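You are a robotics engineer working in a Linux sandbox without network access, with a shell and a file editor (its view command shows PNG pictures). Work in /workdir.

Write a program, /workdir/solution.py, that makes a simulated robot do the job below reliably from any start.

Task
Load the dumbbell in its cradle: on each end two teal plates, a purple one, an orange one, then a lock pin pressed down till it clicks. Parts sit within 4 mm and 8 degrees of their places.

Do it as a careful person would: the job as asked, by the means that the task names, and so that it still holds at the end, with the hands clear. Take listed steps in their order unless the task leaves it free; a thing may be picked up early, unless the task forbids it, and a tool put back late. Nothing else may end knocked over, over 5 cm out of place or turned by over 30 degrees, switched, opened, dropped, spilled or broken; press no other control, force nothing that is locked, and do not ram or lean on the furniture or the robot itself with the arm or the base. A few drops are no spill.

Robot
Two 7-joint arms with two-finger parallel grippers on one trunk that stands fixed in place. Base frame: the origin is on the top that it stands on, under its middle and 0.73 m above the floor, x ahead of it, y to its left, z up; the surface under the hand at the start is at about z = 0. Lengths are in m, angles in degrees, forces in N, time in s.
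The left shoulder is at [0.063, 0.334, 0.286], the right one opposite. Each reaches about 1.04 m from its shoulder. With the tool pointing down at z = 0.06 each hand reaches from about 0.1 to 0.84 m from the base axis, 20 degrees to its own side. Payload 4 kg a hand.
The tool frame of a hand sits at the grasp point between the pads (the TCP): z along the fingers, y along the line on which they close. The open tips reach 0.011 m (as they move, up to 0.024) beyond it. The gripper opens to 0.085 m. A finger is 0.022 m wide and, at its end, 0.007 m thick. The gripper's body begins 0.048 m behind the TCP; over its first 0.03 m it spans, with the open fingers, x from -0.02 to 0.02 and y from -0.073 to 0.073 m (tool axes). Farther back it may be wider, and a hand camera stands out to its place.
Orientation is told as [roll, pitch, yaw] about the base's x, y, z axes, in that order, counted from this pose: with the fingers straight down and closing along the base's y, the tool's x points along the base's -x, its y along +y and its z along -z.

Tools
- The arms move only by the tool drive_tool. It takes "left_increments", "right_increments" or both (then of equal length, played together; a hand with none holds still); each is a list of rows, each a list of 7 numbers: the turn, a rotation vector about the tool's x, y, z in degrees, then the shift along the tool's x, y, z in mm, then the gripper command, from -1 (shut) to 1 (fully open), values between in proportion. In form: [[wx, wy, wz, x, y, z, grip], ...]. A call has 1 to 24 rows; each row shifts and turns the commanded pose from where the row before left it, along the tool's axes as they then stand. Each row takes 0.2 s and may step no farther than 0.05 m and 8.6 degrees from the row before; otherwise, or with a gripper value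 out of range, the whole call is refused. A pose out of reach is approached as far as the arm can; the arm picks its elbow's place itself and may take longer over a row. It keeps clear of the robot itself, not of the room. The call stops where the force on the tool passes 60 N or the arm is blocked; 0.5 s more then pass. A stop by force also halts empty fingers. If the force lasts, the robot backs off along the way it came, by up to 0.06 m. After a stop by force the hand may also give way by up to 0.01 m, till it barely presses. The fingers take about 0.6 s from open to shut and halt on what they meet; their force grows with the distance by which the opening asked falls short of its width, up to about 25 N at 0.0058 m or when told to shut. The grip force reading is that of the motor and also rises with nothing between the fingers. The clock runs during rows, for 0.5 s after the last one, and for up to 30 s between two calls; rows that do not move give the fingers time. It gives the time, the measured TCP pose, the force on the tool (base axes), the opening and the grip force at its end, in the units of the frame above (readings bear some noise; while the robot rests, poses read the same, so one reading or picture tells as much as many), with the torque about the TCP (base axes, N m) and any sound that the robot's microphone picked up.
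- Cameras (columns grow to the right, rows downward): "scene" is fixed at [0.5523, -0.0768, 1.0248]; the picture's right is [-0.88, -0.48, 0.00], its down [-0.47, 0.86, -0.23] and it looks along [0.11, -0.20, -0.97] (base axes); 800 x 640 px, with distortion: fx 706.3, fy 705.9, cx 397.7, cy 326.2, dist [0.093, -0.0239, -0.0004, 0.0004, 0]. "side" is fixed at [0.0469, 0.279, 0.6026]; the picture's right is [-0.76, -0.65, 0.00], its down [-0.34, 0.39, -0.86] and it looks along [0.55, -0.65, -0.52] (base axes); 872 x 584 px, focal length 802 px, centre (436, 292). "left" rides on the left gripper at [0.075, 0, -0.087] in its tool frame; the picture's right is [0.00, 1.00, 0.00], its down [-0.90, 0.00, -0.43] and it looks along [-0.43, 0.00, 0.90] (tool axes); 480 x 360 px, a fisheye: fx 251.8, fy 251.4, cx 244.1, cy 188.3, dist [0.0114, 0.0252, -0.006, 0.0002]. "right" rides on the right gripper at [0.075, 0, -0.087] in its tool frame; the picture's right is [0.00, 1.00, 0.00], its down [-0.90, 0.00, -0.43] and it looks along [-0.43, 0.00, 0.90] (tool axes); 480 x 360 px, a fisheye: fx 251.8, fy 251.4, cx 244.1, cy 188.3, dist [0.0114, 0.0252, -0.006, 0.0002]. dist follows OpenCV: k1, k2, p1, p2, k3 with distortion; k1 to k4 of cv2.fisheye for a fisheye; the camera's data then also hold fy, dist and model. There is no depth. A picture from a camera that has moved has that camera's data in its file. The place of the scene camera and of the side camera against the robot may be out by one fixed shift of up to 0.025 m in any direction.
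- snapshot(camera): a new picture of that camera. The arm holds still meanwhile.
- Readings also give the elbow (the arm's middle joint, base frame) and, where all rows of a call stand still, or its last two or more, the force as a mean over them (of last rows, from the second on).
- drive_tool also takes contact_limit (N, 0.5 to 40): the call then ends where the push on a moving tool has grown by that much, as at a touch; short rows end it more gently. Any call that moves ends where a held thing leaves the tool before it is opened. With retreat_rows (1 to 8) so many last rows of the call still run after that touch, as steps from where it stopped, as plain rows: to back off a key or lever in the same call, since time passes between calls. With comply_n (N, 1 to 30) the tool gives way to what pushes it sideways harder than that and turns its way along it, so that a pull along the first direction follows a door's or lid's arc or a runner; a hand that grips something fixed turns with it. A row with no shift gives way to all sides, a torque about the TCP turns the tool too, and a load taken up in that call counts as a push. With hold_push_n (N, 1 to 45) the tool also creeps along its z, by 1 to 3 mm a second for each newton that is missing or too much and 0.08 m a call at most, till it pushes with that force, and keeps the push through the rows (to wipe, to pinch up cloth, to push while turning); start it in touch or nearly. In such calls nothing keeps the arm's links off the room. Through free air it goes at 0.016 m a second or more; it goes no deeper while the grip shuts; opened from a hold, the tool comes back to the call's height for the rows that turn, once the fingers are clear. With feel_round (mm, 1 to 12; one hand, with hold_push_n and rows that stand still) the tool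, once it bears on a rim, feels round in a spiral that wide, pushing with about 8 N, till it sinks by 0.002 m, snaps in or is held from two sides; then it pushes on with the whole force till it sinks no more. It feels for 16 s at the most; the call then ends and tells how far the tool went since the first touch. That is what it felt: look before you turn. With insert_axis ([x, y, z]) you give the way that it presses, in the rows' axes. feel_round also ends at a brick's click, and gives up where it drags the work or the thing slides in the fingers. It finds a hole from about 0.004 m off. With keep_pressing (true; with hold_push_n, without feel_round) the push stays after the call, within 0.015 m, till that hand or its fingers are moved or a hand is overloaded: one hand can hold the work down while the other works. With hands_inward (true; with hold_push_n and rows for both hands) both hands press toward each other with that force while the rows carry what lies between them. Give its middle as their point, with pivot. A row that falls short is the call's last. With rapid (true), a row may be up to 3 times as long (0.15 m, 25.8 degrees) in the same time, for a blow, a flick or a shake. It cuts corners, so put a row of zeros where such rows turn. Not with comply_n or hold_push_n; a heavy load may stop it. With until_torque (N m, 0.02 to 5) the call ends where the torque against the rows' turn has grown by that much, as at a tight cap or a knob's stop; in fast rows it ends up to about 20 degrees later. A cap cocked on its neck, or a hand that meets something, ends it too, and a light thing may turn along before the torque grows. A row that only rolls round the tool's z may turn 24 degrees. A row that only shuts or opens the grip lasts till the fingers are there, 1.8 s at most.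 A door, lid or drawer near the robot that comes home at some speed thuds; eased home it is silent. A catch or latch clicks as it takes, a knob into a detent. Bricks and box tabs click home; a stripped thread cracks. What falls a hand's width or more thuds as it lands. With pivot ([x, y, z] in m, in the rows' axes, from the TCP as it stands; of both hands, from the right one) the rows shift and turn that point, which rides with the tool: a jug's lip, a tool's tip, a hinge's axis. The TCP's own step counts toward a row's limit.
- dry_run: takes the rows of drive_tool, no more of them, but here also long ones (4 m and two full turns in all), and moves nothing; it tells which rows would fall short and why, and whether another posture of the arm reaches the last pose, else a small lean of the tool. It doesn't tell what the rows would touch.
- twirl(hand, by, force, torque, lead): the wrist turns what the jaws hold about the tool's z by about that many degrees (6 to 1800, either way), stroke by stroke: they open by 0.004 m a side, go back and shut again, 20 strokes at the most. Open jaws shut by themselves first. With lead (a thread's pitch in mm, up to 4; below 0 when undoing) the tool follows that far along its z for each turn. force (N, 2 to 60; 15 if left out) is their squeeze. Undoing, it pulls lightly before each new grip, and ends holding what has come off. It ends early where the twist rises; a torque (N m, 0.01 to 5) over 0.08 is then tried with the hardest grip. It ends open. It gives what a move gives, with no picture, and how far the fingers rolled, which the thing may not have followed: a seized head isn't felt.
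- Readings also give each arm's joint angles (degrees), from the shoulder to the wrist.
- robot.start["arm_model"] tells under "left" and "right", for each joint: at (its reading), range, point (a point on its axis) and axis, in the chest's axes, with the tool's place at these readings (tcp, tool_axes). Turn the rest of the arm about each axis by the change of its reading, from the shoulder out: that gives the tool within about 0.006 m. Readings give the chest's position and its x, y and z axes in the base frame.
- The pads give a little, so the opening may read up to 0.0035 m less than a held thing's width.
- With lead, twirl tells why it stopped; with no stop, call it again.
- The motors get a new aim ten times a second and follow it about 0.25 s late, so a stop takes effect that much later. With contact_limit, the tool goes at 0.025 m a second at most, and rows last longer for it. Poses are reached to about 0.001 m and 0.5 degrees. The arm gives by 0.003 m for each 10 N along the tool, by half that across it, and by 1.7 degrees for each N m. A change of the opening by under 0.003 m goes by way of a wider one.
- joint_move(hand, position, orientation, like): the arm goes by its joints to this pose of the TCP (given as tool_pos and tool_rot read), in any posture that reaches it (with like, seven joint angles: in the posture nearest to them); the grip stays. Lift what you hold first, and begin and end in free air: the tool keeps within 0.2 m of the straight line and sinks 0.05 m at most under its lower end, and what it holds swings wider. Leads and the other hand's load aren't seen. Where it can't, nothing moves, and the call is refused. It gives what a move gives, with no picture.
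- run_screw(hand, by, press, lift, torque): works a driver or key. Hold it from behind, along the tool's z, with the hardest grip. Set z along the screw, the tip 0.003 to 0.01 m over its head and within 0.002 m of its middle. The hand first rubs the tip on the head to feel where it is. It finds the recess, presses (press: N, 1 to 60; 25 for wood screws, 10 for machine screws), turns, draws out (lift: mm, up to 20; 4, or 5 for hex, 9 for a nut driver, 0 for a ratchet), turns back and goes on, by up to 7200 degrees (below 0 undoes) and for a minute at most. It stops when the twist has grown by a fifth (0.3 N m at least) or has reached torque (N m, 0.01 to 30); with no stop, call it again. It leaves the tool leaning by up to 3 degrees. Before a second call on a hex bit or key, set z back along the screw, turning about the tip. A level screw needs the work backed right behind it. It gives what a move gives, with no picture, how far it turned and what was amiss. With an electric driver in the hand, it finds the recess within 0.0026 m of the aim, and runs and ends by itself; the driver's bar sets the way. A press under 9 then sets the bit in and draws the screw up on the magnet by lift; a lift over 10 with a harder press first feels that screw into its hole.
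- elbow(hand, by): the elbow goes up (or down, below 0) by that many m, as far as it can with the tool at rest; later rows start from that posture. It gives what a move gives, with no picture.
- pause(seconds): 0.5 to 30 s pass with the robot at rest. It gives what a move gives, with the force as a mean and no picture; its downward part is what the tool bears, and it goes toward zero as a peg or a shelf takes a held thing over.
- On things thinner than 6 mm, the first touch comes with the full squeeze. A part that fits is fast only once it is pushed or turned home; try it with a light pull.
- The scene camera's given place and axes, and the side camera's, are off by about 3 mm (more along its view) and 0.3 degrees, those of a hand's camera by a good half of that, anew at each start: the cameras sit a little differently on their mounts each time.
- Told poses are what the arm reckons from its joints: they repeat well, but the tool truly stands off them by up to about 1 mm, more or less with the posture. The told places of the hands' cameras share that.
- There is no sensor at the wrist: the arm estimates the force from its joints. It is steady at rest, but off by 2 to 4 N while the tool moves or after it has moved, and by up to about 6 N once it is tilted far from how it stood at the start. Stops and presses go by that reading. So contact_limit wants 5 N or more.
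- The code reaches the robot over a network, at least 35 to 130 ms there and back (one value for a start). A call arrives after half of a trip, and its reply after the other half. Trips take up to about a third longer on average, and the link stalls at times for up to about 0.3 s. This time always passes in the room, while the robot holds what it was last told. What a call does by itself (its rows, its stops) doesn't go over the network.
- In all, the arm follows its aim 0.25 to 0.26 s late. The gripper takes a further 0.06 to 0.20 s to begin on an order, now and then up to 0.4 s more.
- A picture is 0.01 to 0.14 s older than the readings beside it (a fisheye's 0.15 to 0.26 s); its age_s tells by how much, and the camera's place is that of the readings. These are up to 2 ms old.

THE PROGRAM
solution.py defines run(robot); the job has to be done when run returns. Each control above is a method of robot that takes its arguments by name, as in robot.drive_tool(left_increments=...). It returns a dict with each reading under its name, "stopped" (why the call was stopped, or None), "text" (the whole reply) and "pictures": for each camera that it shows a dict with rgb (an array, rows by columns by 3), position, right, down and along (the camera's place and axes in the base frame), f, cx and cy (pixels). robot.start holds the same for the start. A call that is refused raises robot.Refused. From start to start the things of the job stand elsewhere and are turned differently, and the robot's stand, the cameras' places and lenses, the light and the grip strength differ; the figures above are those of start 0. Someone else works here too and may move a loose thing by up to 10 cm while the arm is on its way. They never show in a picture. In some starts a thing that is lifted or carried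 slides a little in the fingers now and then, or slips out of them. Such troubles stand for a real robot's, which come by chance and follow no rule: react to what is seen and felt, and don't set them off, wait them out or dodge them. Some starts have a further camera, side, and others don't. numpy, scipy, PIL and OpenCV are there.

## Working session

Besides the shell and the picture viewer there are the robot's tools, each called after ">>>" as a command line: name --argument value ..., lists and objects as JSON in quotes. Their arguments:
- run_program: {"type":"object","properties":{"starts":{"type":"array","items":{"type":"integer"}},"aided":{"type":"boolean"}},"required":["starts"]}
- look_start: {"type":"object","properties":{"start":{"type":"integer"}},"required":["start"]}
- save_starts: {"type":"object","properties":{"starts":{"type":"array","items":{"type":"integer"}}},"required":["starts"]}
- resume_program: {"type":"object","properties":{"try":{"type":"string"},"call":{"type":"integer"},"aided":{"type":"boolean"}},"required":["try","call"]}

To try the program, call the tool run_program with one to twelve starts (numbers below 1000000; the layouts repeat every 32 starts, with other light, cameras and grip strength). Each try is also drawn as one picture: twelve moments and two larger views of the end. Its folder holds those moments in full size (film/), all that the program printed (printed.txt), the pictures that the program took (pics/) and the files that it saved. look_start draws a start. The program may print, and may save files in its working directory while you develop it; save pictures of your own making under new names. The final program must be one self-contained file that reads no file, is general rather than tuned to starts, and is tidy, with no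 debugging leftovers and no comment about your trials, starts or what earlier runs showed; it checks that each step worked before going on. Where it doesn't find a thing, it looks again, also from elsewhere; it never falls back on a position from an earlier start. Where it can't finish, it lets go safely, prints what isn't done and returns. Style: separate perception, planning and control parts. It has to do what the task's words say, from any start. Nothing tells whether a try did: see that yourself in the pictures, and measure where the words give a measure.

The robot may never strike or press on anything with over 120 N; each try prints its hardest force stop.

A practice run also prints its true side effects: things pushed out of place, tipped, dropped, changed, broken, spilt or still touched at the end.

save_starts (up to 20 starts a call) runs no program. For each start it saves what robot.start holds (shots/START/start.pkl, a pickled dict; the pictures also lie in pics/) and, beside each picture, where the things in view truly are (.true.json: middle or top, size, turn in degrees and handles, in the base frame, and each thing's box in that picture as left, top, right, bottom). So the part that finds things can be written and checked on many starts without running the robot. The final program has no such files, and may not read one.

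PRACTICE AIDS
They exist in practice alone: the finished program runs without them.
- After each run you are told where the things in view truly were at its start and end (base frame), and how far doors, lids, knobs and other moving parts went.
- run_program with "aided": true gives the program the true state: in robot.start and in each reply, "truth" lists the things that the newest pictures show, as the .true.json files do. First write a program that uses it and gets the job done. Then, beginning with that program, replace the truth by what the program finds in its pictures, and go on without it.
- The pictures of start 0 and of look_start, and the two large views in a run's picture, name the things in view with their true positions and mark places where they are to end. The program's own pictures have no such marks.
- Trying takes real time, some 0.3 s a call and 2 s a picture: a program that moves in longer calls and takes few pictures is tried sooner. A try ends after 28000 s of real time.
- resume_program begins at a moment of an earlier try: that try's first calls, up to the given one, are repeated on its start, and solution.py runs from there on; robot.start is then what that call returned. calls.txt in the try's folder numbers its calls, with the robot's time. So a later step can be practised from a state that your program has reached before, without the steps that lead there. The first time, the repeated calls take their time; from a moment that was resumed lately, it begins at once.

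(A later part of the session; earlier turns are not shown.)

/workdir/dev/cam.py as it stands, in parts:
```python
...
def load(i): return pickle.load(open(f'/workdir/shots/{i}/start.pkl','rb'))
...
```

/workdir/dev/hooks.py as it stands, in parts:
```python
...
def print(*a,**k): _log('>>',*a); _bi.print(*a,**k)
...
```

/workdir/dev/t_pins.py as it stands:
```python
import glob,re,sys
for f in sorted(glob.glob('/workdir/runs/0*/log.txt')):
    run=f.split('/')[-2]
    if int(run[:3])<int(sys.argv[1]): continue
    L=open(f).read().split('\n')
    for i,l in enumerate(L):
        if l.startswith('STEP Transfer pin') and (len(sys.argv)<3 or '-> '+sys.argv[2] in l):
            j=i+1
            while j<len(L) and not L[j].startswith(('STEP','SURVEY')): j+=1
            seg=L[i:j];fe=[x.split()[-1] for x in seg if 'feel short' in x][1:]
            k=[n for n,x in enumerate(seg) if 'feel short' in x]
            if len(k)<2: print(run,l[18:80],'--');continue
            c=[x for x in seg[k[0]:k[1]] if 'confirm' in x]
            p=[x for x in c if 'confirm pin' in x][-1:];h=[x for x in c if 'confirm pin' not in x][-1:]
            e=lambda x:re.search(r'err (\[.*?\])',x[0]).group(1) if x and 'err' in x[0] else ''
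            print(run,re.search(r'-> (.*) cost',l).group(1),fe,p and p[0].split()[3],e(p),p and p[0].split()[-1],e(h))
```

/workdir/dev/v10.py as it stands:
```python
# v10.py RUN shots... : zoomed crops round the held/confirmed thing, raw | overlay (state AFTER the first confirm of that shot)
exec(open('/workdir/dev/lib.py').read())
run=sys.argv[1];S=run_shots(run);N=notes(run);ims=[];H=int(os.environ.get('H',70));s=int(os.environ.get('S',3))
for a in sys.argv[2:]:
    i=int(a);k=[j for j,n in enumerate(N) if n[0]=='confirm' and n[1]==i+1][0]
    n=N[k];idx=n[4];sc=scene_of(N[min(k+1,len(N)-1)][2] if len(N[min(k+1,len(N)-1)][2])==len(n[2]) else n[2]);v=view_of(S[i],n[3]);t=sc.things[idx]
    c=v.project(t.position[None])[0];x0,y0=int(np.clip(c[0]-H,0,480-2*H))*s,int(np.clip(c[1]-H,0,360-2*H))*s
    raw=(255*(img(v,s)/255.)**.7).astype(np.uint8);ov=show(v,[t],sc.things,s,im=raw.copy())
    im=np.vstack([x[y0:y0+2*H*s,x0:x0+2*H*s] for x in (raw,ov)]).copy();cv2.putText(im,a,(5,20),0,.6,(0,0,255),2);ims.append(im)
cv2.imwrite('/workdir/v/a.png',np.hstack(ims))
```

>>> run_program --starts '[3,8,17,18,21,24,25,26,27,28,29,31]' --aided true

```text
start 3: the program ran to its end; ended at 689 s after 407 calls; force stops 0; side effects: none; picture: runs/017_start3/film.png
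truly, at the start (base frame, m): dumbbell bar middle [0.547, -0.33, 0.02], turned -176.0 degrees; large weight plate middle [0.275, -0.265, 0.054], turned -94.0 degrees; large weight plate middle [0.365, -0.271, 0.054], turned -94.0 degrees; medium weight plate middle [0.32, -0.268, 0.044], turned -94.0 degrees; small weight plate middle [0.23, -0.262, 0.037], turned -94.0 degrees; large weight plate middle [0.695, -0.253, 0.054], turned -82.0 degrees; large weight plate middle [0.829, -0.234, 0.054], turned -82.0 degrees; medium weight plate middle [0.739, -0.246, 0.044], turned -82.0 degrees; small weight plate middle [0.784, -0.24, 0.037], turned -82.0 degrees; lock pin middle [0.476, -0.214, 0.021], turned -107.0 degrees; lock pin middle [0.705, -0.334, 0.021], turned 54.0 degrees; dumbbell leaflet middle [0.419, -0.63, 0.133], turned -175.0 degrees
truly, at the end (base frame, m): dumbbell bar middle [0.54, -0.415, 0.059], turned 180.0 degrees; large weight plate middle [0.469, -0.415, 0.058], turned -90.0 degrees; large weight plate middle [0.48, -0.415, 0.058], turned -90.0 degrees; medium weight plate middle [0.458, -0.415, 0.058], turned -90.0 degrees; small weight plate middle [0.449, -0.415, 0.058], turned -90.0 degrees; large weight plate middle [0.6, -0.415, 0.058], turned -90.0 degrees; large weight plate middle [0.611, -0.415, 0.058], turned -90.0 degrees; medium weight plate middle [0.622, -0.415, 0.058], turned -90.0 degrees; small weight plate middle [0.631, -0.415, 0.058], turned -90.0 degrees; lock pin middle [0.646, -0.415, 0.064], turned 178.0 degrees; lock pin middle [0.435, -0.415, 0.064], turned -6.0 degrees; plate rack middle [0.32, -0.268, 0.019], turned 176.0 degrees; dumbbell leaflet middle [0.419, -0.63, 0.133], turned -175.0 degrees;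 bar rest middle [0.537, -0.281, 0.019], turned -178.0 degrees
Setback: the orange plate is not in the fingers as it should be.
The dumbbell is loaded and locked.
real 1464 s, cpu 39 s

start 8: the program ran to its end; ended at 649 s after 339 calls; force stops 0; side effects: none; picture: runs/017_start8/film.png
truly, at the start (base frame, m): dumbbell bar middle [0.64, -0.305, 0.032], turned 180.0 degrees; large weight plate middle [0.438, -0.193, 0.054], turned -90.0 degrees; large weight plate middle [0.528, -0.194, 0.054], turned -90.0 degrees; medium weight plate middle [0.483, -0.194, 0.044], turned -90.0 degrees; small weight plate middle [0.393, -0.193, 0.037], turned -90.0 degrees; large weight plate middle [0.718, -0.219, 0.054], turned -93.0 degrees; large weight plate middle [0.853, -0.227, 0.054], turned -93.0 degrees; medium weight plate middle [0.763, -0.222, 0.044], turned -93.0 degrees; small weight plate middle [0.808, -0.224, 0.037], turned -93.0 degrees; lock pin middle [0.531, -0.361, 0.021], turned -98.0 degrees; lock pin middle [0.64, -0.251, 0.021], turned -1.0 degrees; dumbbell leaflet middle [0.581, -0.619, 0.133], turned 163.0 degrees; plate rack middle [0.483, -0.193, 0.019], turned 180.0 degrees; bar rest middle [0.64, -0.305, 0.019], turned 180.0 degrees; plate rack middle [0.763, -0.222, 0.019], turned 177.0 degrees
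truly, at the end (base frame, m): dumbbell bar middle [0.639, -0.415, 0.059], turned 180.0 degrees; large weight plate middle [0.568, -0.415, 0.058], turned -90.0 degrees; large weight plate middle [0.579, -0.415, 0.058], turned -90.0 degrees; medium weight plate middle [0.557, -0.415, 0.058], turned -90.0 degrees; small weight plate middle [0.393, -0.193, 0.038], turned -90.0 degrees; large weight plate middle [0.699, -0.415, 0.058], turned -90.0 degrees; large weight plate middle [0.711, -0.415, 0.058], turned -90.0 degrees; medium weight plate middle [0.821, -0.419, 0.005], turned 82.0 degrees; small weight plate middle [0.764, -0.21, 0.038], turned -95.0 degrees; lock pin middle [0.573, -0.194, 0.033], turned -130.0 degrees; lock pin middle [0.64, -0.251, 0.021], turned -1.0 degrees; plate rack middle [0.483, -0.194, 0.019], turned 180.0 degrees
Setback: the right arm was stopped: stopped in row 2 (right hand): the held thing left the tool; the commanded pose is now the measured one.
Setback: the right arm was stopped: stopped in row 6 (right hand): the held thing left the tool; the commanded pose is now the measured one.
Setback: the purple plate slipped out of the fingers.
Not done: the near end lacks plates (orange); the near end is not locked; the far end lacks plates (purple, orange); the far end is not locked; a rack is not back in its place.
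real 1473 s, cpu 276 s

start 17: the program ran to its end; ended at 820 s after 503 calls; force stops 0; side effects: none; picture: runs/017_start17/film.png
truly, at the start (base frame, m): dumbbell bar middle [0.545, -0.269, 0.025], turned -95.0 degrees; large weight plate middle [0.301, -0.233, 0.054], turned -94.0 degrees; large weight plate middle [0.391, -0.24, 0.054], turned -94.0 degrees; medium weight plate middle [0.346, -0.236, 0.044], turned -94.0 degrees; small weight plate middle [0.257, -0.229, 0.037], turned -94.0 degrees; large weight plate middle [0.707, -0.241, 0.054], turned -72.0 degrees; large weight plate middle [0.835, -0.199, 0.054], turned -72.0 degrees; medium weight plate middle [0.75, -0.227, 0.044], turned -72.0 degrees; small weight plate middle [0.792, -0.213, 0.037], turned -72.0 degrees; lock pin middle [0.392, -0.341, 0.021], turned -137.0 degrees; lock pin middle [0.621, -0.391, 0.021], turned -129.0 degrees; dumbbell leaflet middle [0.531, -0.644, 0.133], turned 179.0 degrees; bar rest middle [0.538, -0.305, 0.019], turned -179.0 degrees; plate rack middle [0.346, -0.236, 0.019], turned 176.0 degrees
truly, at the end (base frame, m): dumbbell bar middle [0.539, -0.415, 0.059], turned -180.0 degrees; large weight plate middle [0.468, -0.415, 0.058], turned -90.0 degrees; large weight plate middle [0.479, -0.415, 0.058], turned -90.0 degrees; medium weight plate middle [0.457, -0.415, 0.058], turned -90.0 degrees; small weight plate middle [0.448, -0.415, 0.058], turned -90.0 degrees; large weight plate middle [0.599, -0.415, 0.058], turned -90.0 degrees; large weight plate middle [0.61, -0.415, 0.058], turned 90.0 degrees; medium weight plate middle [0.621, -0.415, 0.058], turned -90.0 degrees; small weight plate middle [0.63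, -0.415, 0.058], turned -90.0 degrees; lock pin middle [0.645, -0.415, 0.064], turned 107.0 degrees; lock pin middle [0.434, -0.415, 0.064], turned -160.0 degrees; plate rack middle [0.346, -0.236, 0.019], turned 176.0 degrees; bar rest middle [0.538, -0.305, 0.019], turned -179.0 degrees
Setback: the right arm was stopped: stopped in row 8 (right hand): the held thing left the tool; the commanded pose is now the measured one.
Setback: the teal plate is not in the fingers as it should be.
Setback: the pin is not where it should be.
The dumbbell is loaded and locked.
real 1723 s, cpu 53 s

start 18: the program ran to its end; ended at 637 s after 374 calls; force stops 0; side effects: none; picture: runs/017_start18/film.png
truly, at the start (base frame, m): dumbbell bar middle [0.531, -0.395, 0.029], turned -83.0 degrees; large weight plate middle [0.28, -0.277, 0.054], turned -75.0 degrees; large weight plate middle [0.367, -0.253, 0.054], turned -75.0 degrees; medium weight plate middle [0.323, -0.265, 0.044], turned -75.0 degrees; small weight plate middle [0.236, -0.289, 0.037], turned -75.0 degrees; large weight plate middle [0.682, -0.227, 0.054], turned -92.0 degrees; large weight plate middle [0.817, -0.232, 0.054], turned -92.0 degrees; medium weight plate middle [0.727, -0.228, 0.044], turned -92.0 degrees; small weight plate middle [0.772, -0.23, 0.037], turned -92.0 degrees; lock pin middle [0.458, -0.272, 0.021], turned -136.0 degrees; lock pin middle [0.71, -0.361, 0.021], turned 82.0 degrees; dumbbell leaflet middle [0.432, -0.688, 0.133], turned 180.0 degrees; bar rest middle [0.54, -0.305, 0.019], turned 180.0 degrees; plate rack middle [0.727, -0.228, 0.019], turned 178.0 degrees; plate rack middle [0.323, -0.265, 0.019], turned -165.0 degrees
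truly, at the end (base frame, m): dumbbell bar middle [0.54, -0.415, 0.059], turned -180.0 degrees; large weight plate middle [0.468, -0.415, 0.058], turned 90.0 degrees; large weight plate middle [0.48, -0.415, 0.058], turned -90.0 degrees; medium weight plate middle [0.458, -0.415, 0.058], turned 90.0 degrees; small weight plate middle [0.448, -0.415, 0.058], turned 90.0 degrees; large weight plate middle [0.599, -0.415, 0.058], turned -90.0 degrees; large weight plate middle [0.611, -0.415, 0.058], turned -90.0 degrees; medium weight plate middle [0.621, -0.415, 0.058], turned -90.0 degrees; small weight plate middle [0.674, -0.419, 0.028], turned -90.0 degrees; lock pin middle [0.458, -0.272, 0.021], turned -136.0 degrees; lock pin middle [0.71, -0.361, 0.021], turned 82.0 degrees; plate rack middle [0.322, -0.265, 0.019], turned -165.0 degrees; bar rest middle [0.54, -0.305, 0.019], turned -180.0 degrees; dumbbell leaflet middle [0.432, -0.688, 0.133], turned 180.0 degrees
Setback: the right arm was stopped: stopped in row 1 (right hand): the held thing left the tool; the commanded pose is now the measured one.
Setback: the right arm fell short by 8 mm and 1 degrees.
Setback: the orange plate is not where it should be.
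Setback: the orange plate slipped out of the fingers.
Not done: the near end is not locked; the far end lacks plates (orange); the far end is not locked.
real 1309 s, cpu 43 s

start 21: the program ran to its end; ended at 415 s after 246 calls; force stops 0; side effects: none; picture: runs/017_start21/film.png
truly, at the start (base frame, m): dumbbell bar middle [0.513, -0.371, 0.032], turned -179.0 degrees; large weight plate middle [0.315, -0.27, 0.054], turned -92.0 degrees; large weight plate middle [0.405, -0.274, 0.054], turned -92.0 degrees; medium weight plate middle [0.36, -0.272, 0.044], turned -92.0 degrees; small weight plate middle [0.27, -0.269, 0.037], turned -92.0 degrees; large weight plate middle [0.682, -0.261, 0.054], turned -93.0 degrees; large weight plate middle [0.817, -0.268, 0.054], turned -93.0 degrees; medium weight plate middle [0.727, -0.264, 0.044], turned -93.0 degrees; small weight plate middle [0.772, -0.266, 0.037], turned -93.0 degrees; lock pin middle [0.436, -0.234, 0.021], turned 13.0 degrees; lock pin middle [0.678, -0.413, 0.021], turned -71.0 degrees; dumbbell leaflet middle [0.428, -0.686, 0.133], turned -178.0 degrees; bar rest middle [0.513, -0.371, 0.019], turned -179.0 degrees; plate rack middle [0.36, -0.272, 0.019], turned 178.0 degrees
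truly, at the end (base frame, m): dumbbell bar middle [0.538, -0.465, 0.059], turned 180.0 degrees; large weight plate middle [0.466, -0.465, 0.058], turned -91.0 degrees; large weight plate middle [0.478, -0.465, 0.058], turned -90.0 degrees; medium weight plate middle [0.455, -0.465, 0.058], turned -91.0 degrees; small weight plate middle [0.269, -0.269, 0.038], turned -92.0 degrees; large weight plate middle [0.598, -0.465, 0.058], turned -90.0 degrees; large weight plate middle [0.609, -0.465, 0.058], turned -90.0 degrees; medium weight plate middle [0.62, -0.465, 0.058], turned -90.0 degrees; small weight plate middle [0.772, -0.266, 0.037], turned -93.0 degrees; lock pin middle [0.436, -0.234, 0.021], turned 13.0 degrees; lock pin middle [0.45, -0.275, 0.033], turned -91.0 degrees; plate rack middle [0.359, -0.272, 0.019], turned 178.0 degrees; bar rest middle [0.512, -0.372, 0.019], turned -179.0 degrees; dumbbell leaflet middle [0.428, -0.686, 0.133], turned -178.0 degrees
Setback: the right arm fell short by 12 mm and 3 degrees.
Setback: the right arm fell short by 31 mm and 1 degrees.
Setback: the right arm fell short by 37 mm and 1 degrees.
Setback: the right arm fell short by 64 mm and 1 degrees.
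Setback: the right arm fell short by 36 mm and 1 degrees.
Setback: the right arm fell short by 44 mm and 1 degrees.
Not done: the near end lacks plates (orange); the near end is not locked; the far end lacks plates (orange); the far end is not locked.
real 883 s, cpu 25 s

start 24: the program ran to its end; ended at 661 s after 405 calls; force stops 0; side effects: none; picture: runs/017_start24/film.png
truly, at the start (base frame, m): dumbbell bar middle [0.521, -0.3, 0.032], turned -177.0 degrees; large weight plate middle [0.266, -0.227, 0.054], turned -90.0 degrees; large weight plate middle [0.356, -0.228, 0.054], turned -90.0 degrees; medium weight plate middle [0.311, -0.228, 0.044], turned -90.0 degrees; small weight plate middle [0.221, -0.227, 0.037], turned -90.0 degrees; large weight plate middle [0.688, -0.197, 0.054], turned -86.0 degrees; large weight plate middle [0.823, -0.189, 0.054], turned -86.0 degrees; medium weight plate middle [0.733, -0.194, 0.044], turned -86.0 degrees; small weight plate middle [0.778, -0.192, 0.037], turned -86.0 degrees; lock pin middle [0.369, -0.152, 0.021], turned 100.0 degrees; lock pin middle [0.627, -0.354, 0.021], turned 88.0 degrees; dumbbell leaflet middle [0.42, -0.648, 0.133], turned -174.0 degrees; bar rest middle [0.521, -0.3, 0.019], turned -177.0 degrees; plate rack middle [0.311, -0.228, 0.019], turned 180.0 degrees
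truly, at the end (base frame, m): dumbbell bar middle [0.538, -0.415, 0.059], turned 180.0 degrees; large weight plate middle [0.467, -0.415, 0.058], turned -90.0 degrees; large weight plate middle [0.478, -0.415, 0.058], turned -90.0 degrees; medium weight plate middle [0.456, -0.415, 0.058], turned -90.0 degrees; small weight plate middle [0.447, -0.415, 0.058], turned -90.0 degrees; large weight plate middle [0.598, -0.415, 0.058], turned -90.0 degrees; large weight plate middle [0.609, -0.415, 0.058], turned -90.0 degrees; medium weight plate middle [0.62, -0.415, 0.058], turned -90.0 degrees; small weight plate middle [0.629, -0.415, 0.058], turned -90.0 degrees; lock pin middle [0.432, -0.415, 0.064], turned 10.0 degrees; lock pin middle [0.644, -0.415, 0.064], turned 0.0 degrees; plate rack middle [0.311, -0.228, 0.019], turned 180.0 degrees; dumbbell leaflet middle [0.42, -0.648, 0.133], turned -174.0 degrees; bar rest middle [0.521, -0.3, 0.019], turned -177.0 degrees
The dumbbell is loaded and locked.
real 1488 s, cpu 37 s

start 25: the program ran to its end; ended at 747 s after 424 calls; force stops 0; side effects: none; picture: runs/017_start25/film.png
truly, at the start (base frame, m): dumbbell bar middle [0.553, -0.309, 0.032], turned -179.0 degrees; large weight plate middle [0.298, -0.226, 0.054], turned -81.0 degrees; large weight plate middle [0.387, -0.213, 0.054], turned -81.0 degrees; medium weight plate middle [0.342, -0.219, 0.044], turned -81.0 degrees; small weight plate middle [0.253, -0.233, 0.037], turned -81.0 degrees; large weight plate middle [0.708, -0.2, 0.054], turned -90.0 degrees; large weight plate middle [0.843, -0.199, 0.054], turned -90.0 degrees; medium weight plate middle [0.753, -0.2, 0.044], turned -90.0 degrees; small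 weight plate middle [0.798, -0.199, 0.037], turned -90.0 degrees; lock pin middle [0.443, -0.373, 0.021], turned 30.0 degrees; lock pin middle [0.624, -0.179, 0.021], turned -90.0 degrees; dumbbell leaflet middle [0.441, -0.636, 0.133], turned 170.0 degrees; bar rest middle [0.553, -0.309, 0.019], turned -179.0 degrees; plate rack middle [0.342, -0.219, 0.019], turned -171.0 degrees
truly, at the end (base frame, m): dumbbell bar middle [0.538, -0.415, 0.059], turned 180.0 degrees; large weight plate middle [0.467, -0.415, 0.058], turned -90.0 degrees; large weight plate middle [0.478, -0.415, 0.058], turned -90.0 degrees; medium weight plate middle [0.456, -0.415, 0.058], turned -90.0 degrees; small weight plate middle [0.447, -0.415, 0.058], turned -90.0 degrees; large weight plate middle [0.598, -0.415, 0.058], turned -90.0 degrees; large weight plate middle [0.609, -0.415, 0.058], turned -90.0 degrees; medium weight plate middle [0.62, -0.415, 0.058], turned -90.0 degrees; small weight plate middle [0.629, -0.415, 0.058], turned -90.0 degrees; lock pin middle [0.433, -0.415, 0.065], turned 117.0 degrees; lock pin middle [0.644, -0.415, 0.064], turned -165.0 degrees; plate rack middle [0.342, -0.22, 0.019], turned -171.0 degrees; dumbbell leaflet middle [0.441, -0.636, 0.133], turned 170.0 degrees; bar rest middle [0.553, -0.309, 0.019], turned -179.0 degrees
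The dumbbell is loaded and locked.
real 1758 s, cpu 54 s

start 26: the program ran to its end; ended at 548 s after 325 calls; force stops 0; side effects: none; picture: runs/017_start26/film.png
truly, at the start (base frame, m): dumbbell bar middle [0.533, -0.318, 0.032], turned 177.0 degrees; large weight plate middle [0.274, -0.206, 0.054], turned -102.0 degrees; large weight plate middle [0.362, -0.225, 0.054], turned -102.0 degrees; medium weight plate middle [0.318, -0.215, 0.044], turned -102.0 degrees; small weight plate middle [0.23, -0.196, 0.037], turned -102.0 degrees; large weight plate middle [0.608, -0.203, 0.054], turned -98.0 degrees; large weight plate middle [0.742, -0.222, 0.054], turned -98.0 degrees; medium weight plate middle [0.653, -0.209, 0.044], turned -98.0 degrees; small weight plate middle [0.697, -0.216, 0.037], turned -98.0 degrees; lock pin middle [0.48, -0.223, 0.021], turned 157.0 degrees; lock pin middle [0.731, -0.322, 0.021], turned -150.0 degrees; dumbbell leaflet middle [0.52, -0.709, 0.133], turned -177.0 degrees; plate rack middle [0.318, -0.215, 0.019], turned 168.0 degrees; bar rest middle [0.533, -0.318, 0.019], turned 177.0 degrees; plate rack middle [0.653, -0.209, 0.019], turned 172.0 degrees
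truly, at the end (base frame, m): dumbbell bar middle [0.539, -0.415, 0.059], turned 180.0 degrees; large weight plate middle [0.468, -0.415, 0.058], turned -90.0 degrees; large weight plate middle [0.479, -0.415, 0.058], turned -90.0 degrees; medium weight plate middle [0.457, -0.415, 0.058], turned -90.0 degrees; small weight plate middle [0.448, -0.415, 0.058], turned -90.0 degrees; large weight plate middle [0.61, -0.415, 0.058], turned -90.0 degrees; large weight plate middle [0.599, -0.415, 0.058], turned -90.0 degrees; medium weight plate middle [0.621, -0.415, 0.058], turned -90.0 degrees; small weight plate middle [0.63, -0.415, 0.058], turned -90.0 degrees; lock pin middle [0.433, -0.415, 0.064], turned 82.0 degrees; lock pin middle [0.644, -0.415, 0.064], turned 134.0 degrees; plate rack middle [0.317, -0.215, 0.019], turned 168.0 degrees; bar rest middle [0.531, -0.318, 0.019], turned 177.0 degrees
The dumbbell is loaded and locked.
real 1188 s, cpu 30 s

start 27: the program ran to its end; ended at 624 s after 349 calls; force stops 0; side effects: none; picture: runs/017_start27/film.png
truly, at the start (base frame, m): dumbbell bar middle [0.508, -0.423, 0.032], turned 178.0 degrees; large weight plate middle [0.286, -0.326, 0.054], turned -91.0 degrees; large weight plate middle [0.376, -0.327, 0.054], turned -91.0 degrees; medium weight plate middle [0.331, -0.326, 0.044], turned -91.0 degrees; small weight plate middle [0.241, -0.325, 0.037], turned -91.0 degrees; large weight plate middle [0.624, -0.295, 0.054], turned -87.0 degrees; large weight plate middle [0.759, -0.287, 0.054], turned -87.0 degrees; medium weight plate middle [0.669, -0.292, 0.044], turned -87.0 degrees; small weight plate middle [0.714, -0.29, 0.037], turned -87.0 degrees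; lock pin middle [0.443, -0.261, 0.021], turned 129.0 degrees; lock pin middle [0.682, -0.466, 0.021], turned 79.0 degrees; dumbbell leaflet middle [0.47, -0.729, 0.133], turned -170.0 degrees; bar rest middle [0.508, -0.423, 0.019], turned 178.0 degrees; plate rack middle [0.331, -0.326, 0.019], turned 179.0 degrees; plate rack middle [0.669, -0.292, 0.019], turned -177.0 degrees
truly, at the end (base frame, m): dumbbell bar middle [0.54, -0.515, 0.059], turned 180.0 degrees; large weight plate middle [0.469, -0.515, 0.058], turned 90.0 degrees; large weight plate middle [0.48, -0.515, 0.058], turned 90.0 degrees; medium weight plate middle [0.458, -0.515, 0.058], turned 90.0 degrees; small weight plate middle [0.449, -0.515, 0.058], turned 90.0 degrees; large weight plate middle [0.6, -0.515, 0.058], turned -90.0 degrees; large weight plate middle [0.611, -0.515, 0.058], turned -90.0 degrees; medium weight plate middle [0.622, -0.515, 0.058], turned -90.0 degrees; small weight plate middle [0.631, -0.515, 0.058], turned -90.0 degrees; lock pin middle [0.646, -0.515, 0.064], turned 56.0 degrees; lock pin middle [0.435, -0.515, 0.065], turned -28.0 degrees; plate rack middle [0.332, -0.326, 0.019], turned 179.0 degrees; bar rest middle [0.508, -0.423, 0.019], turned 178.0 degrees
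The dumbbell is loaded and locked.
real 1364 s, cpu 31 s

start 28: the program ran to its end; ended at 584 s after 342 calls; force stops 0; side effects: none; picture: runs/017_start28/film.png
truly, at the start (base frame, m): dumbbell bar middle [0.613, -0.415, 0.032], turned 179.0 degrees; large weight plate middle [0.321, -0.336, 0.054], turned -84.0 degrees; large weight plate middle [0.411, -0.326, 0.054], turned -84.0 degrees; medium weight plate middle [0.366, -0.331, 0.044], turned -84.0 degrees; small weight plate middle [0.277, -0.341, 0.037], turned -84.0 degrees; large weight plate middle [0.731, -0.297, 0.054], turned -92.0 degrees; large weight plate middle [0.866, -0.302, 0.054], turned -92.0 degrees; medium weight plate middle [0.776, -0.299, 0.044], turned -92.0 degrees; small weight plate middle [0.821, -0.3, 0.037], turned -92.0 degrees; lock pin middle [0.483, -0.275, 0.021], turned -41.0 degrees; lock pin middle [0.686, -0.212, 0.021], turned 14.0 degrees; plate rack middle [0.366, -0.331, 0.019], turned -174.0 degrees; dumbbell leaflet middle [0.478, -0.688, 0.133], turned -164.0 degrees; bar rest middle [0.581, -0.365, 0.019], turned 179.0 degrees
truly, at the end (base frame, m): dumbbell bar middle [0.588, -0.465, 0.059], turned 180.0 degrees; large weight plate middle [0.517, -0.465, 0.058], turned 90.0 degrees; large weight plate middle [0.529, -0.465, 0.058], turned -90.0 degrees; medium weight plate middle [0.506, -0.465, 0.058], turned -90.0 degrees; small weight plate middle [0.497, -0.465, 0.058], turned 90.0 degrees; large weight plate middle [0.648, -0.465, 0.058], turned -90.0 degrees; large weight plate middle [0.66, -0.465, 0.058], turned -90.0 degrees; medium weight plate middle [0.67, -0.465, 0.058], turned -90.0 degrees; small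 weight plate middle [0.679, -0.465, 0.058], turned -90.0 degrees; lock pin middle [0.483, -0.465, 0.065], turned -117.0 degrees; lock pin middle [0.694, -0.465, 0.064], turned -61.0 degrees; plate rack middle [0.366, -0.331, 0.019], turned -174.0 degrees; bar rest middle [0.581, -0.365, 0.019], turned 179.0 degrees
The dumbbell is loaded and locked.
real 1290 s, cpu 31 s

start 29: the program ran to its end; ended at 658 s after 399 calls; force stops 0; side effects: none; picture: runs/017_start29/film.png
truly, at the start (base frame, m): dumbbell bar middle [0.54, -0.305, 0.032], turned 180.0 degrees; large weight plate middle [0.271, -0.212, 0.054], turned -90.0 degrees; large weight plate middle [0.361, -0.212, 0.054], turned -90.0 degrees; medium weight plate middle [0.316, -0.212, 0.044], turned -90.0 degrees; small weight plate middle [0.226, -0.212, 0.037], turned -90.0 degrees; large weight plate middle [0.667, -0.213, 0.054], turned -96.0 degrees; large weight plate middle [0.801, -0.226, 0.054], turned -96.0 degrees; medium weight plate middle [0.712, -0.217, 0.044], turned -96.0 degrees; small weight plate middle [0.756, -0.221, 0.037], turned -96.0 degrees; lock pin middle [0.377, -0.305, 0.021], turned -109.0 degrees; lock pin middle [0.651, -0.362, 0.021], turned 131.0 degrees; dumbbell leaflet middle [0.492, -0.644, 0.133], turned -173.0 degrees; bar rest middle [0.54, -0.305, 0.019], turned 180.0 degrees; plate rack middle [0.712, -0.217, 0.019], turned 174.0 degrees; plate rack middle [0.316, -0.212, 0.019], turned 180.0 degrees
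truly, at the end (base frame, m): dumbbell bar middle [0.542, -0.415, 0.059], turned 180.0 degrees; large weight plate middle [0.47, -0.415, 0.058], turned -90.0 degrees; large weight plate middle [0.482, -0.415, 0.058], turned -90.0 degrees; medium weight plate middle [0.46, -0.415, 0.058], turned -90.0 degrees; small weight plate middle [0.451, -0.415, 0.058], turned -90.0 degrees; large weight plate middle [0.601, -0.415, 0.058], turned -90.0 degrees; large weight plate middle [0.613, -0.415, 0.058], turned -90.0 degrees; medium weight plate middle [0.624, -0.415, 0.058], turned -90.0 degrees; small weight plate middle [0.633, -0.415, 0.058], turned -90.0 degrees; lock pin middle [0.436, -0.415, 0.065], turned -154.0 degrees; lock pin middle [0.574, -0.359, 0.021], turned 47.0 degrees; plate rack middle [0.317, -0.213, 0.019], turned 180.0 degrees; bar rest middle [0.54, -0.305, 0.019], turned 180.0 degrees; dumbbell leaflet middle [0.492, -0.644, 0.133], turned -173.0 degrees
Setback: the right arm was stopped: stopped in row 3 (right hand): the held thing left the tool; the commanded pose is now the measured one.
Setback: the right arm was stopped: stopped in row 15 (right hand): the held thing left the tool; the commanded pose is now the measured one.
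Not done: the far end is not locked.
real 1477 s, cpu 44 s

start 31: the program ran to its end; ended at 310 s after 199 calls; force stops 0; side effects: none; picture: runs/017_start31/film.png
truly, at the start (base frame, m): dumbbell bar middle [0.64, -0.405, 0.032], turned 180.0 degrees; large weight plate middle [0.381, -0.332, 0.054], turned -92.0 degrees; large weight plate middle [0.471, -0.336, 0.054], turned -92.0 degrees; medium weight plate middle [0.426, -0.334, 0.044], turned -92.0 degrees; small weight plate middle [0.336, -0.331, 0.037], turned -92.0 degrees; large weight plate middle [0.699, -0.288, 0.054], turned -89.0 degrees; large weight plate middle [0.834, -0.287, 0.054], turned -89.0 degrees; medium weight plate middle [0.744, -0.288, 0.044], turned -89.0 degrees; small weight plate middle [0.789, -0.288, 0.037], turned -89.0 degrees; lock pin middle [0.523, -0.271, 0.021], turned 92.0 degrees; lock pin middle [0.748, -0.45, 0.009], turned -144.0 degrees; dumbbell leaflet middle [0.574, -0.745, 0.133], turned -162.0 degrees; plate rack middle [0.426, -0.334, 0.019], turned 178.0 degrees; bar rest middle [0.64, -0.405, 0.019], turned 180.0 degrees
truly, at the end (base frame, m): dumbbell bar middle [0.64, -0.515, 0.059], turned 180.0 degrees; large weight plate middle [0.381, -0.332, 0.054], turned -92.0 degrees; large weight plate middle [0.471, -0.336, 0.054], turned -92.0 degrees; medium weight plate middle [0.426, -0.334, 0.044], turned -92.0 degrees; small weight plate middle [0.336, -0.331, 0.037], turned -92.0 degrees; large weight plate middle [0.699, -0.288, 0.054], turned -89.0 degrees; large weight plate middle [0.834, -0.287, 0.054], turned -89.0 degrees; medium weight plate middle [0.744, -0.288, 0.044], turned -89.0 degrees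; small weight plate middle [0.789, -0.288, 0.037], turned -89.0 degrees; lock pin middle [0.523, -0.271, 0.021], turned 92.0 degrees; lock pin middle [0.75, -0.449, 0.009], turned -140.0 degrees; plate rack middle [0.426, -0.334, 0.019], turned 178.0 degrees
Setback: the pin is not in the fingers as it should be.
Setback: the pin is not in the fingers as it should be.
Setback: the pin is not in the fingers as it should be.
Setback: the pin is not in the fingers as it should be.
Not done: the near end lacks plates (teal, teal, purple, orange); the near end is not locked; the far end lacks plates (teal, teal, purple, orange); the far end is not locked.
real 651 s, cpu 31 s
```

```bash
cd /workdir
for s in 8 18; do echo == $s; grep -n "STEP\|>>\|SURVEY" runs/017_start$s/log.txt | cut -c1-140; done
```

```text
== 8
26:SURVEY missing [] cradle [639, -416, 0]  | rack [482, -195, 0]  | rack [763, -223, 0]  | teal [528, -195, 54]  | teal [718, -220, 54]  | 
29:STEP Transfer pin [530.5, -362.0, 34.6] -> rack y255 l2|y225 l0 short 8 cost 0.0 cpu 17
54:STEP Transfer bar [639.2, -306.3, 32.1] -> cradle y180 l0|y180 l1 short 0 cost 0.0 cpu 18
66:>> Setback: the right arm was stopped: stopped in row 2 (right hand): the held thing left the tool; the commanded pose is now the measure
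103:SURVEY missing [] cradle [639, -416, 0]  | rack [482, -195, 0]  | rack [763, -223, 0]  | teal [528, -194, 55]  | teal [718, -220, 54]  |
106:STEP Transfer bar [639.5, -309.0, 32.0] -> cradle y174 l5|y180 l6 short 0 cost 0.0 cpu 26
138:STEP Transfer teal [527.8, -194.0, 54.5] -> bar y270 l0|y270 l0 short 19 cost 0.0 cpu 27
164:STEP Stroke teal [562.4, -415.9, 58.0]  cpu 28
176:STEP Transfer teal [717.7, -219.9, 54.3] -> bar y267 l10|y270 l11 short 21 cost 0.0 cpu 28
203:STEP Stroke teal [720.8, -416.1, 58.0]  cpu 29
215:STEP Transfer teal [437.6, -195.8, 54.5] -> bar y270 l0|y270 l0 short 21 cost 0.0 cpu 29
242:STEP Stroke teal [546.4, -415.8, 58.0]  cpu 30
254:STEP Haul rack [762.7, -225.1, -0.0]  cpu 31
269:STEP Transfer teal [809.0, -215.2, 54.1] -> bar y265 l21|y270 l11 short 24 cost 2.5 cpu 32
296:STEP Stroke teal [734.9, -415.9, 58.0]  cpu 32
308:STEP Transfer purple [483.3, -195.6, 44.8] -> bar y269 l20|y270 l0 short 21 cost 0.0 cpu 33
335:STEP Stroke purple [537.1, -415.8, 58.0]  cpu 33
347:STEP Transfer purple [719.4, -206.6, 44.4] -> bar y264 l0|y270 l11 short 25 cost 0.0 cpu 34
357:>> Setback: the right arm was stopped: stopped in row 6 (right hand): the held thing left the tool; the commanded pose is now the measur
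393:SURVEY missing [] cradle [639, -416, 0]  | rack [483, -195, 0]  | rack [719, -207, 0]  | teal [578, -416, 58]  | teal [699, -416, 58]  |
394:STEP Transfer purple [718.1, -205.4, 44.5] -> bar y85 l20|y270 l11 short 24 cost 0.0 cpu 36
416:>> Setback: the purple plate slipped out of the fingers.
451:SURVEY missing [] cradle [639, -416, 0]  | rack [482, -195, 0]  | rack [718, -207, 0]  | teal [578, -416, 58]  | teal [699, -416, 58]  |
483:SURVEY missing [] cradle [639, -416, 0]  | rack [482, -195, 0]  | rack [718, -207, 0]  | teal [578, -416, 58]  | teal [699, -416, 58]  |
518:SURVEY missing [] cradle [639, -416, 0]  | rack [483, -195, 0]  | rack [718, -207, 0]  | teal [578, -416, 58]  | teal [699, -416, 58]  |
522:>> Not done: the near end lacks plates (orange); the near end is not locked; the far end lacks plates (purple, orange); the far end is n
523:>> real 1473 s, cpu 276 s
== 18
26:SURVEY missing [] cradle [540, -415, 0]  | rack [323, -265, 0]  | rack [728, -228, 0]  | teal [367, -253, 55]  | teal [280, -277, 55]  | 
34:STEP Transfer bar [531.2, -395.0, 28.8] -> bench y277 l4|y180 l1 short 0 cost 6.0 cpu 16
65:STEP Transfer bar [341.1, -398.8, 21.3] -> cradle y182 l20|y180 l9 short 0 cost 0.5 cpu 18
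78:>> Setback: the right arm was stopped: stopped in row 1 (right hand): the held thing left the tool; the commanded pose is now the measure
117:SURVEY missing [] cradle [540, -415, 0]  | rack [323, -265, 0]  | rack [728, -228, 0]  | teal [367, -253, 55]  | teal [280, -277, 55]  |
130:STEP Transfer bar [340.9, -381.4, 21.3] -> cradle y180 l5|y180 l17 short 0 cost 0.0 cpu 25
147:>> Setback: the right arm fell short by 8 mm and 1 degrees.
186:SURVEY missing [] cradle [540, -415, 0]  | rack [323, -265, 0]  | rack [728, -228, 0]  | teal [367, -253, 55]  | teal [280, -277, 55]  |
198:STEP Transfer bar [540.3, -415.5, 62.9] -> cradle y180 l0|y180 l21 short 0 cost 0.0 cpu 31
229:STEP Transfer teal [366.8, -253.2, 54.7] -> bar y285 l20|y270 l0 short 19 cost 0.0 cpu 33
255:STEP Stroke teal [462.7, -415.6, 58.0]  cpu 33
267:STEP Transfer teal [682.3, -227.1, 54.8] -> bar y268 l10|y270 l0 short 19 cost 0.0 cpu 34
294:STEP Stroke teal [621.9, -415.4, 58.0]  cpu 34
306:STEP Transfer teal [280.6, -277.4, 54.6] -> bar y106 l40|y270 l0 short 21 cost 0.0 cpu 35
334:STEP Stroke teal [447.2, -415.3, 58.0]  cpu 35
346:STEP Transfer teal [817.2, -234.8, 54.8] -> bar y268 l21|y270 l0 short 21 cost 3.5 cpu 36
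373:STEP Stroke teal [635.0, -415.3, 58.0]  cpu 36
385:STEP Transfer purple [322.9, -264.2, 44.5] -> bar y106 l20|y270 l0 short 21 cost 0.0 cpu 37
412:STEP Stroke purple [437.3, -415.6, 58.0]  cpu 37
424:STEP Transfer purple [728.0, -229.7, 44.7] -> bar y268 l10|y270 l0 short 21 cost 0.0 cpu 38
451:STEP Stroke purple [643.1, -415.4, 58.0]  cpu 38
463:STEP Transfer orange [235.1, -289.0, 37.5] -> bar y106 l40|y270 l0 short 20 cost 0.0 cpu 39
491:STEP Stroke orange [429.0, -415.3, 58.0]  cpu 39
503:STEP Transfer orange [770.5, -234.2, 37.7] -> bar y273 l11|y270 l0 short 21 cost 2.5 cpu 40
509:>> Setback: the orange plate is not where it should be.
544:SURVEY missing [] cradle [540, -415, 0]  | rack [322, -266, 0]  | rack [727, -229, 0]  | teal [479, -415, 58]  | teal [468, -415, 58]  |
545:STEP Transfer orange [772.2, -230.6, 37.6] -> bar y268 l11|y270 l0 short 20 cost 2.5 cpu 42
566:>> Setback: the orange plate slipped out of the fingers.
572:>> Not done: the near end is not locked; the far end lacks plates (orange); the far end is not locked.
573:>> real 1309 s, cpu 43 s
```

```bash
cd /workdir; grep -n "STEP\|>>" runs/017_start21/log.txt | tail -10 | cut -c1-140; n=$(grep -n "STEP Transfer orange" runs/017_start21/log.txt | head -1 | cut -d: -f1); sed -n "$((n-3)),$((n+32))p" runs/017_start21/log.txt | sed -E "s/, /,/g; s/gap.*q /q /" | cut -c1-220
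```

```text
318:STEP Transfer orange [268.3, -270.9, 37.7] -> bar y268 l30|y270 l0 short 20 cost 0.0 cpu 23
321:>> Setback: the right arm fell short by 12 mm and 3 degrees.
324:>> Setback: the right arm fell short by 31 mm and 1 degrees.
327:>> Setback: the right arm fell short by 37 mm and 1 degrees.
361:STEP Transfer orange [268.8, -269.3, 37.7] -> bar y268 l30|y270 l0 short 21 cost 0.0 cpu 25
364:>> Setback: the right arm fell short by 64 mm and 1 degrees.
367:>> Setback: the right arm fell short by 36 mm and 1 degrees.
370:>> Setback: the right arm fell short by 44 mm and 1 degrees.
375:>> Not done: the near end lacks plates (orange); the near end is not locked; the far end lacks plates (orange); the far end is not locke
376:>> real 883 s, cpu 25 s
  [208] shot 45 right
    confirm bar True a0.84/55 moved [-0.2,0.1,-0.0] 0.0deg err [-0.6,-0.3,0.0] tilt 0
    confirm purple True a1.00/46 moved [0.7,0.0,0.0] 0.2deg err [0.1,-0.1,0.0] tilt 90
STEP Transfer orange [268.3,-270.9,37.7] -> bar y268 l30|y270 l0 short 20 cost 0.0 cpu 23
  [209] drive 1  t 359.4 [639.0,-465.5,150.4] [0.1,0.0,-179.8] F [0.3,-0.8,-2.0] q [136,-70,94,68,70,94,-24] 
  [210] drive 15  t 363.0 [281.6,-222.5,150.2] [1.6,-28.8,-95.2] F [0.6,1.9,-0.9] q [176,-57,92,124,51,97,-27] 
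>> Setback: the right arm fell short by 12 mm and 3 degrees.
  [211] drive 1  t 363.9 [281.4,-222.3,150.2] [1.6,-28.7,-95.2] F [1.3,1.5,-1.9] q [175,-57,92,124,51,97,-27] 
  [212] drive 7  t 365.1 [283.1,-210.1,177.1] [1.2,-28.4,-95.5] F [2.1,0.4,-1.7] q [175,-49,95,120,46,94,-20] 
>> Setback: the right arm fell short by 31 mm and 1 degrees.
  [213] drive 1  t 366.1 [282.9,-209.6,177.1] [1.2,-28.4,-95.3] F [1.1,1.5,-2.9] q [175,-49,95,120,46,94,-20] 
  [214] drive 7  t 367.1 [284.3,-200.5,197.8] [0.8,-27.9,-95.1] F [0.7,0.0,-1.5] q [175,-50,91,117,45,99,-20] 
>> Setback: the right arm fell short by 37 mm and 1 degrees.
  [215] drive 1  t 367.9 [284.2,-200.4,214.3] [0.8,-27.8,-95.1] F [2.7,1.4,-3.5] q [174,-49,89,115,43,101,-19] 
  [216] drive 22  t 372.8 [452.1,-444.6,214.4] [-0.5,3.7,114.8] F [0.6,-1.6,-1.4] q [114,-36,104,106,41,68,-89] 
  [217] drive 4  t 374.2 [452.0,-444.3,214.7] [-0.5,3.8,115.0] F [1.0,-0.8,-1.7] q [114,-36,104,106,41,68,-88] 
  [218] shot 46 right
  [219] drive 1  t 375.1 [452.0,-444.4,216.8] [-0.5,3.8,115.0] F [1.2,0.4,-1.7] q [114,-35,104,106,41,69,-88] 
  [220] drive 8  t 377.2 [733.3,-441.2,215.3] [-4.2,5.8,114.8] F [0.4,0.0,-2.5] q [153,-61,119,43,54,88,-75] 
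  [221] drive 4  t 378.6 [733.3,-442.6,216.7] [-4.4,6.0,114.7] F [0.5,-0.2,-1.8] q [153,-60,119,44,54,88,-75] 
  [222] shot 47 right
  [223] drive 13  t 381.9 [588.2,-410.7,216.7] [0.4,13.6,-154.8] F [2.1,-0.4,-2.1] q [123,-56,92,91,58,74,-8] 
  [224] drive 4  t 383.3 [588.2,-411.3,191.7] [0.3,13.5,-155.0] F [1.3,-0.2,-1.7] q [123,-58,94,93,60,71,-9] 
  [225] shot 48 right
  [226] drive 1  t 384.2 [588.0,-411.2,198.1] [0.3,13.5,-155.0] F [0.2,-0.5,-1.5] q [123,-57,94,93,60,72,-9] 
  [227] drive 13  t 387.4 [741.8,-314.7,197.6] [4.4,8.6,-64.2] F [0.5,-2.3,-0.5] q [163,-72,93,29,69,102,101] 
  [228] drive 4  t 388.7 [741.9,-314.3,198.6] [4.5,8.5,-64.3] F [0.8,-1.5,-0.7] q [163,-72,93,29,69,101,100] 
  [229] shot 49 right
  [230] drive 1  t 389.6 [742.3,-315.0,215.6] [4.5,8.5,-64.3] F [0.3,0.3,-1.3] q [165,-71,93,25,69,104,102] 
  [231] drive 5  t 391.5 [558.8,-312.9,215.8] [0.0,5.6,-65.1] F [1.9,-2.5,-0.5] q [140,-64,85,82,60,96,69] 
  [232] drive 4  t 392.9 [559.3,-313.2,215.7] [-0.1,5.7,-65.1] F [0.9,-0.9,-1.3] q [140,-64,85,82,60,96,69] 
  [233] shot 50 right
  [234] drive 5  t 394.5 [379.5,-315.2,215.6] [0.3,10.1,-64.9] F [1.9,-0.4,-0.1] q [120,-61,70,114,48,88,54] 
  [235] drive 4  t 395.9 [380.3,-314.9,199.6] [0.0,10.4,-64.9] F [0.8,-0.9,-0.4] q [121,-62,72,116,49,86,54] 
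  [236] shot 51 right
    confirm bar True a0.83/369 moved [0.0,-0.1,0.0] 0.0deg err [-0.6,-0.3,0.0] tilt 0
```

```bash
cd /workdir; cat > dev/t_q.py <<'EOF'
import glob,re,sys
for f in sorted(glob.glob('/workdir/runs/%s*/log.txt'%sys.argv[1])):
    out=[];q=None
    for l in open(f):
        m=re.search(r' q \[(.*?)\]',l)
        if m: q=[int(x) for x in m.group(1).split(',')]
        if l.startswith('STEP Transfer') or l.startswith('SURVEY'): out.append('%d/%d'%(q[1],q[2]))
    print(f.split('/')[-2],' '.join(out))
EOF
python3 dev/t_q.py 017; head -12 runs/017_start21/log.txt | sed -E "s/, /,/g; s/gap.*q /q /" | cut -c1-200;  python3 -c "
import pickle,numpy as np
s=pickle.load(open('/workdir/shots/21/start.pkl','rb'));m=s['arm_model']['right'];print({k:np.round(v,3).tolist() for k,v in m.items()});print(s['right_elbow'],s['right_joint angles'],s['right_tool_pos'])"
```

```text
017_start17 7/-40 7/-40 30/-24 22/-57 22/-57 35/-32 27/-14 6/-60 6/-60 46/-23 49/-22 46/-13 27/-14 49/-13 23/0 50/-14 12/-46 12/-46 51/-11 66/21 68/7 52/-1 17/-37
017_start18 16/-53 55/-13 18/-34 30/-71 29/-51 26/-92 48/-61 49/-66 35/-48 57/-54 40/-61 55/-52 41/-60 62/-65 48/-77 54/-105 54/-105
017_start21 -57/71 -57/71 -56/96 -62/94 -54/100 -64/106 -62/91 -72/94 -62/89 -72/94 -62/72 -62/72
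017_start24 13/-44 39/-27 24/-25 35/-32 27/-10 44/-10 46/1 44/4 24/10 46/8 23/20 47/19 50/16 14/-17 3/-38
017_start25 14/-47 43/-26 30/-13 35/-31 29/-36 44/-10 25/-2 46/-1 44/1 24/3 46/2 23/10 47/11 31/17 53/25 20/28 13/-3
017_start26 17/-62 37/-9 35/-3 28/-23 45/-21 26/-15 46/-15 25/-15 47/-15 24/-12 48/-13 22/-15 24/-60
017_start27 8/-26 34/-13 23/-14 34/-18 30/-5 46/-7 29/-8 48/-8 28/-14 50/-16 27/-13 51/-14 26/-22 24/-58
017_start28 11/2 44/16 37/10 35/32 52/27 47/32 54/31 33/37 56/30 32/35 57/28 29/33 19/0
017_start29 11/-51 43/-30 25/-31 36/-34 27/-14 44/-13 25/-4 45/-2 24/2 46/2 17/-38 17/-38 23/2 46/7 19/3 3/-42 27/-81 39/-83
017_start3 18/-68 45/-38 38/-45 43/-54 31/-37 48/-35 50/-33 48/-30 27/-31 50/-30 27/-33 34/-77 34/-77 51/-33 26/-38 17/-84
017_start31 32/-58 51/-29 50/-35 37/-56 37/-56 19/-54 19/-54 30/-58 30/-58
017_start8 21/-19 21/-19 40/0 26/-17 26/-17 49/32 39/11 57/17 48/17 60/19 35/19 13/-8 13/-8 19/-1 25/-5 14/-10
  [1] drive 10  t 5.0 [349.4,349.7,379.5] [-0.1,0.0,-0.1] F [0.5,-2.4,0.6] q [59,-9,55,98,7,87,175] 
  [2] elbow 0 {'hand': 'right','by': 0.2} t 6.3 [383.8,-446.3,358.5] [0.0,0.0,0.0] F [1.0,0.8,-2.5] q [49,10,82,94,-10,84,-146] 
  [3] drive 12  t 9.2 [269.9,-359.7,329.8] [-0.3,0.0,90.2] F [0.9,-1.6,-0.5] q [73,-30,46,115,22,87,-122] 
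  [4] shot 0 scene
  [5] drive 4  t 11.1 [401.0,-395.7,329.4] [0.3,3.3,90.0] F [0.8,-2.0,-1.3] q [104,-23,89,98,26,84,-108] 
  [6] drive 7  t 13.1 [400.4,-395.4,214.0] [0.0,3.4,90.0] F [1.4,-1.3,-0.5] q [113,-28,101,114,35,65,-117] 
  [7] shot 1 right
  [8] drive 1  t 14.0 [400.4,-395.4,214.1] [0.0,3.4,90.0] F [1.3,-1.7,-0.3] q [113,-28,101,114,35,65,-117] 
  [9] drive 8  t 16.2 [700.5,-394.6,213.9] [0.4,3.3,90.0] F [-0.5,-1.0,-1.6] q [157,-60,122,44,50,94,-103] 
  [10] drive 4  t 17.6 [700.6,-395.7,214.9] [0.0,3.4,90.0] F [0.3,0.3,-1.9] q [157,-59,122,44,50,94,-104] 
  [11] shot 2 right
  [12] drive 13  t 20.9 [560.4,-361.9,215.1] [-0.1,13.7,179.9] F [1.1,0.4,-0.9] q [127,-50,93,100,61,71,-45] Traceback (most recent call last):
  File "<string>", line 3, in <module>
    s=pickle.load(open('/workdir/shots/21/start.pkl','rb'));m=s['arm_model']['right'];print({k:np.round(v,3).tolist() for k,v in m.items()});print(s['right_elbow'],s['right_joint angles'],s['right_tool_pos'])
                                                                                               ~~~~~~~~^^^^^
    return _wrapfunc(a, 'round', decimals=decimals, out=out)
    return _wrapit(obj, method, *args, **kwds)
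    result = getattr(arr, method)(*args, **kwds)
numpy._core._exceptions._UFuncOutputCastingError: Cannot cast ufunc 'multiply' output from dtype('float64') to dtype('bool') with casting rule 'same_kind'
```

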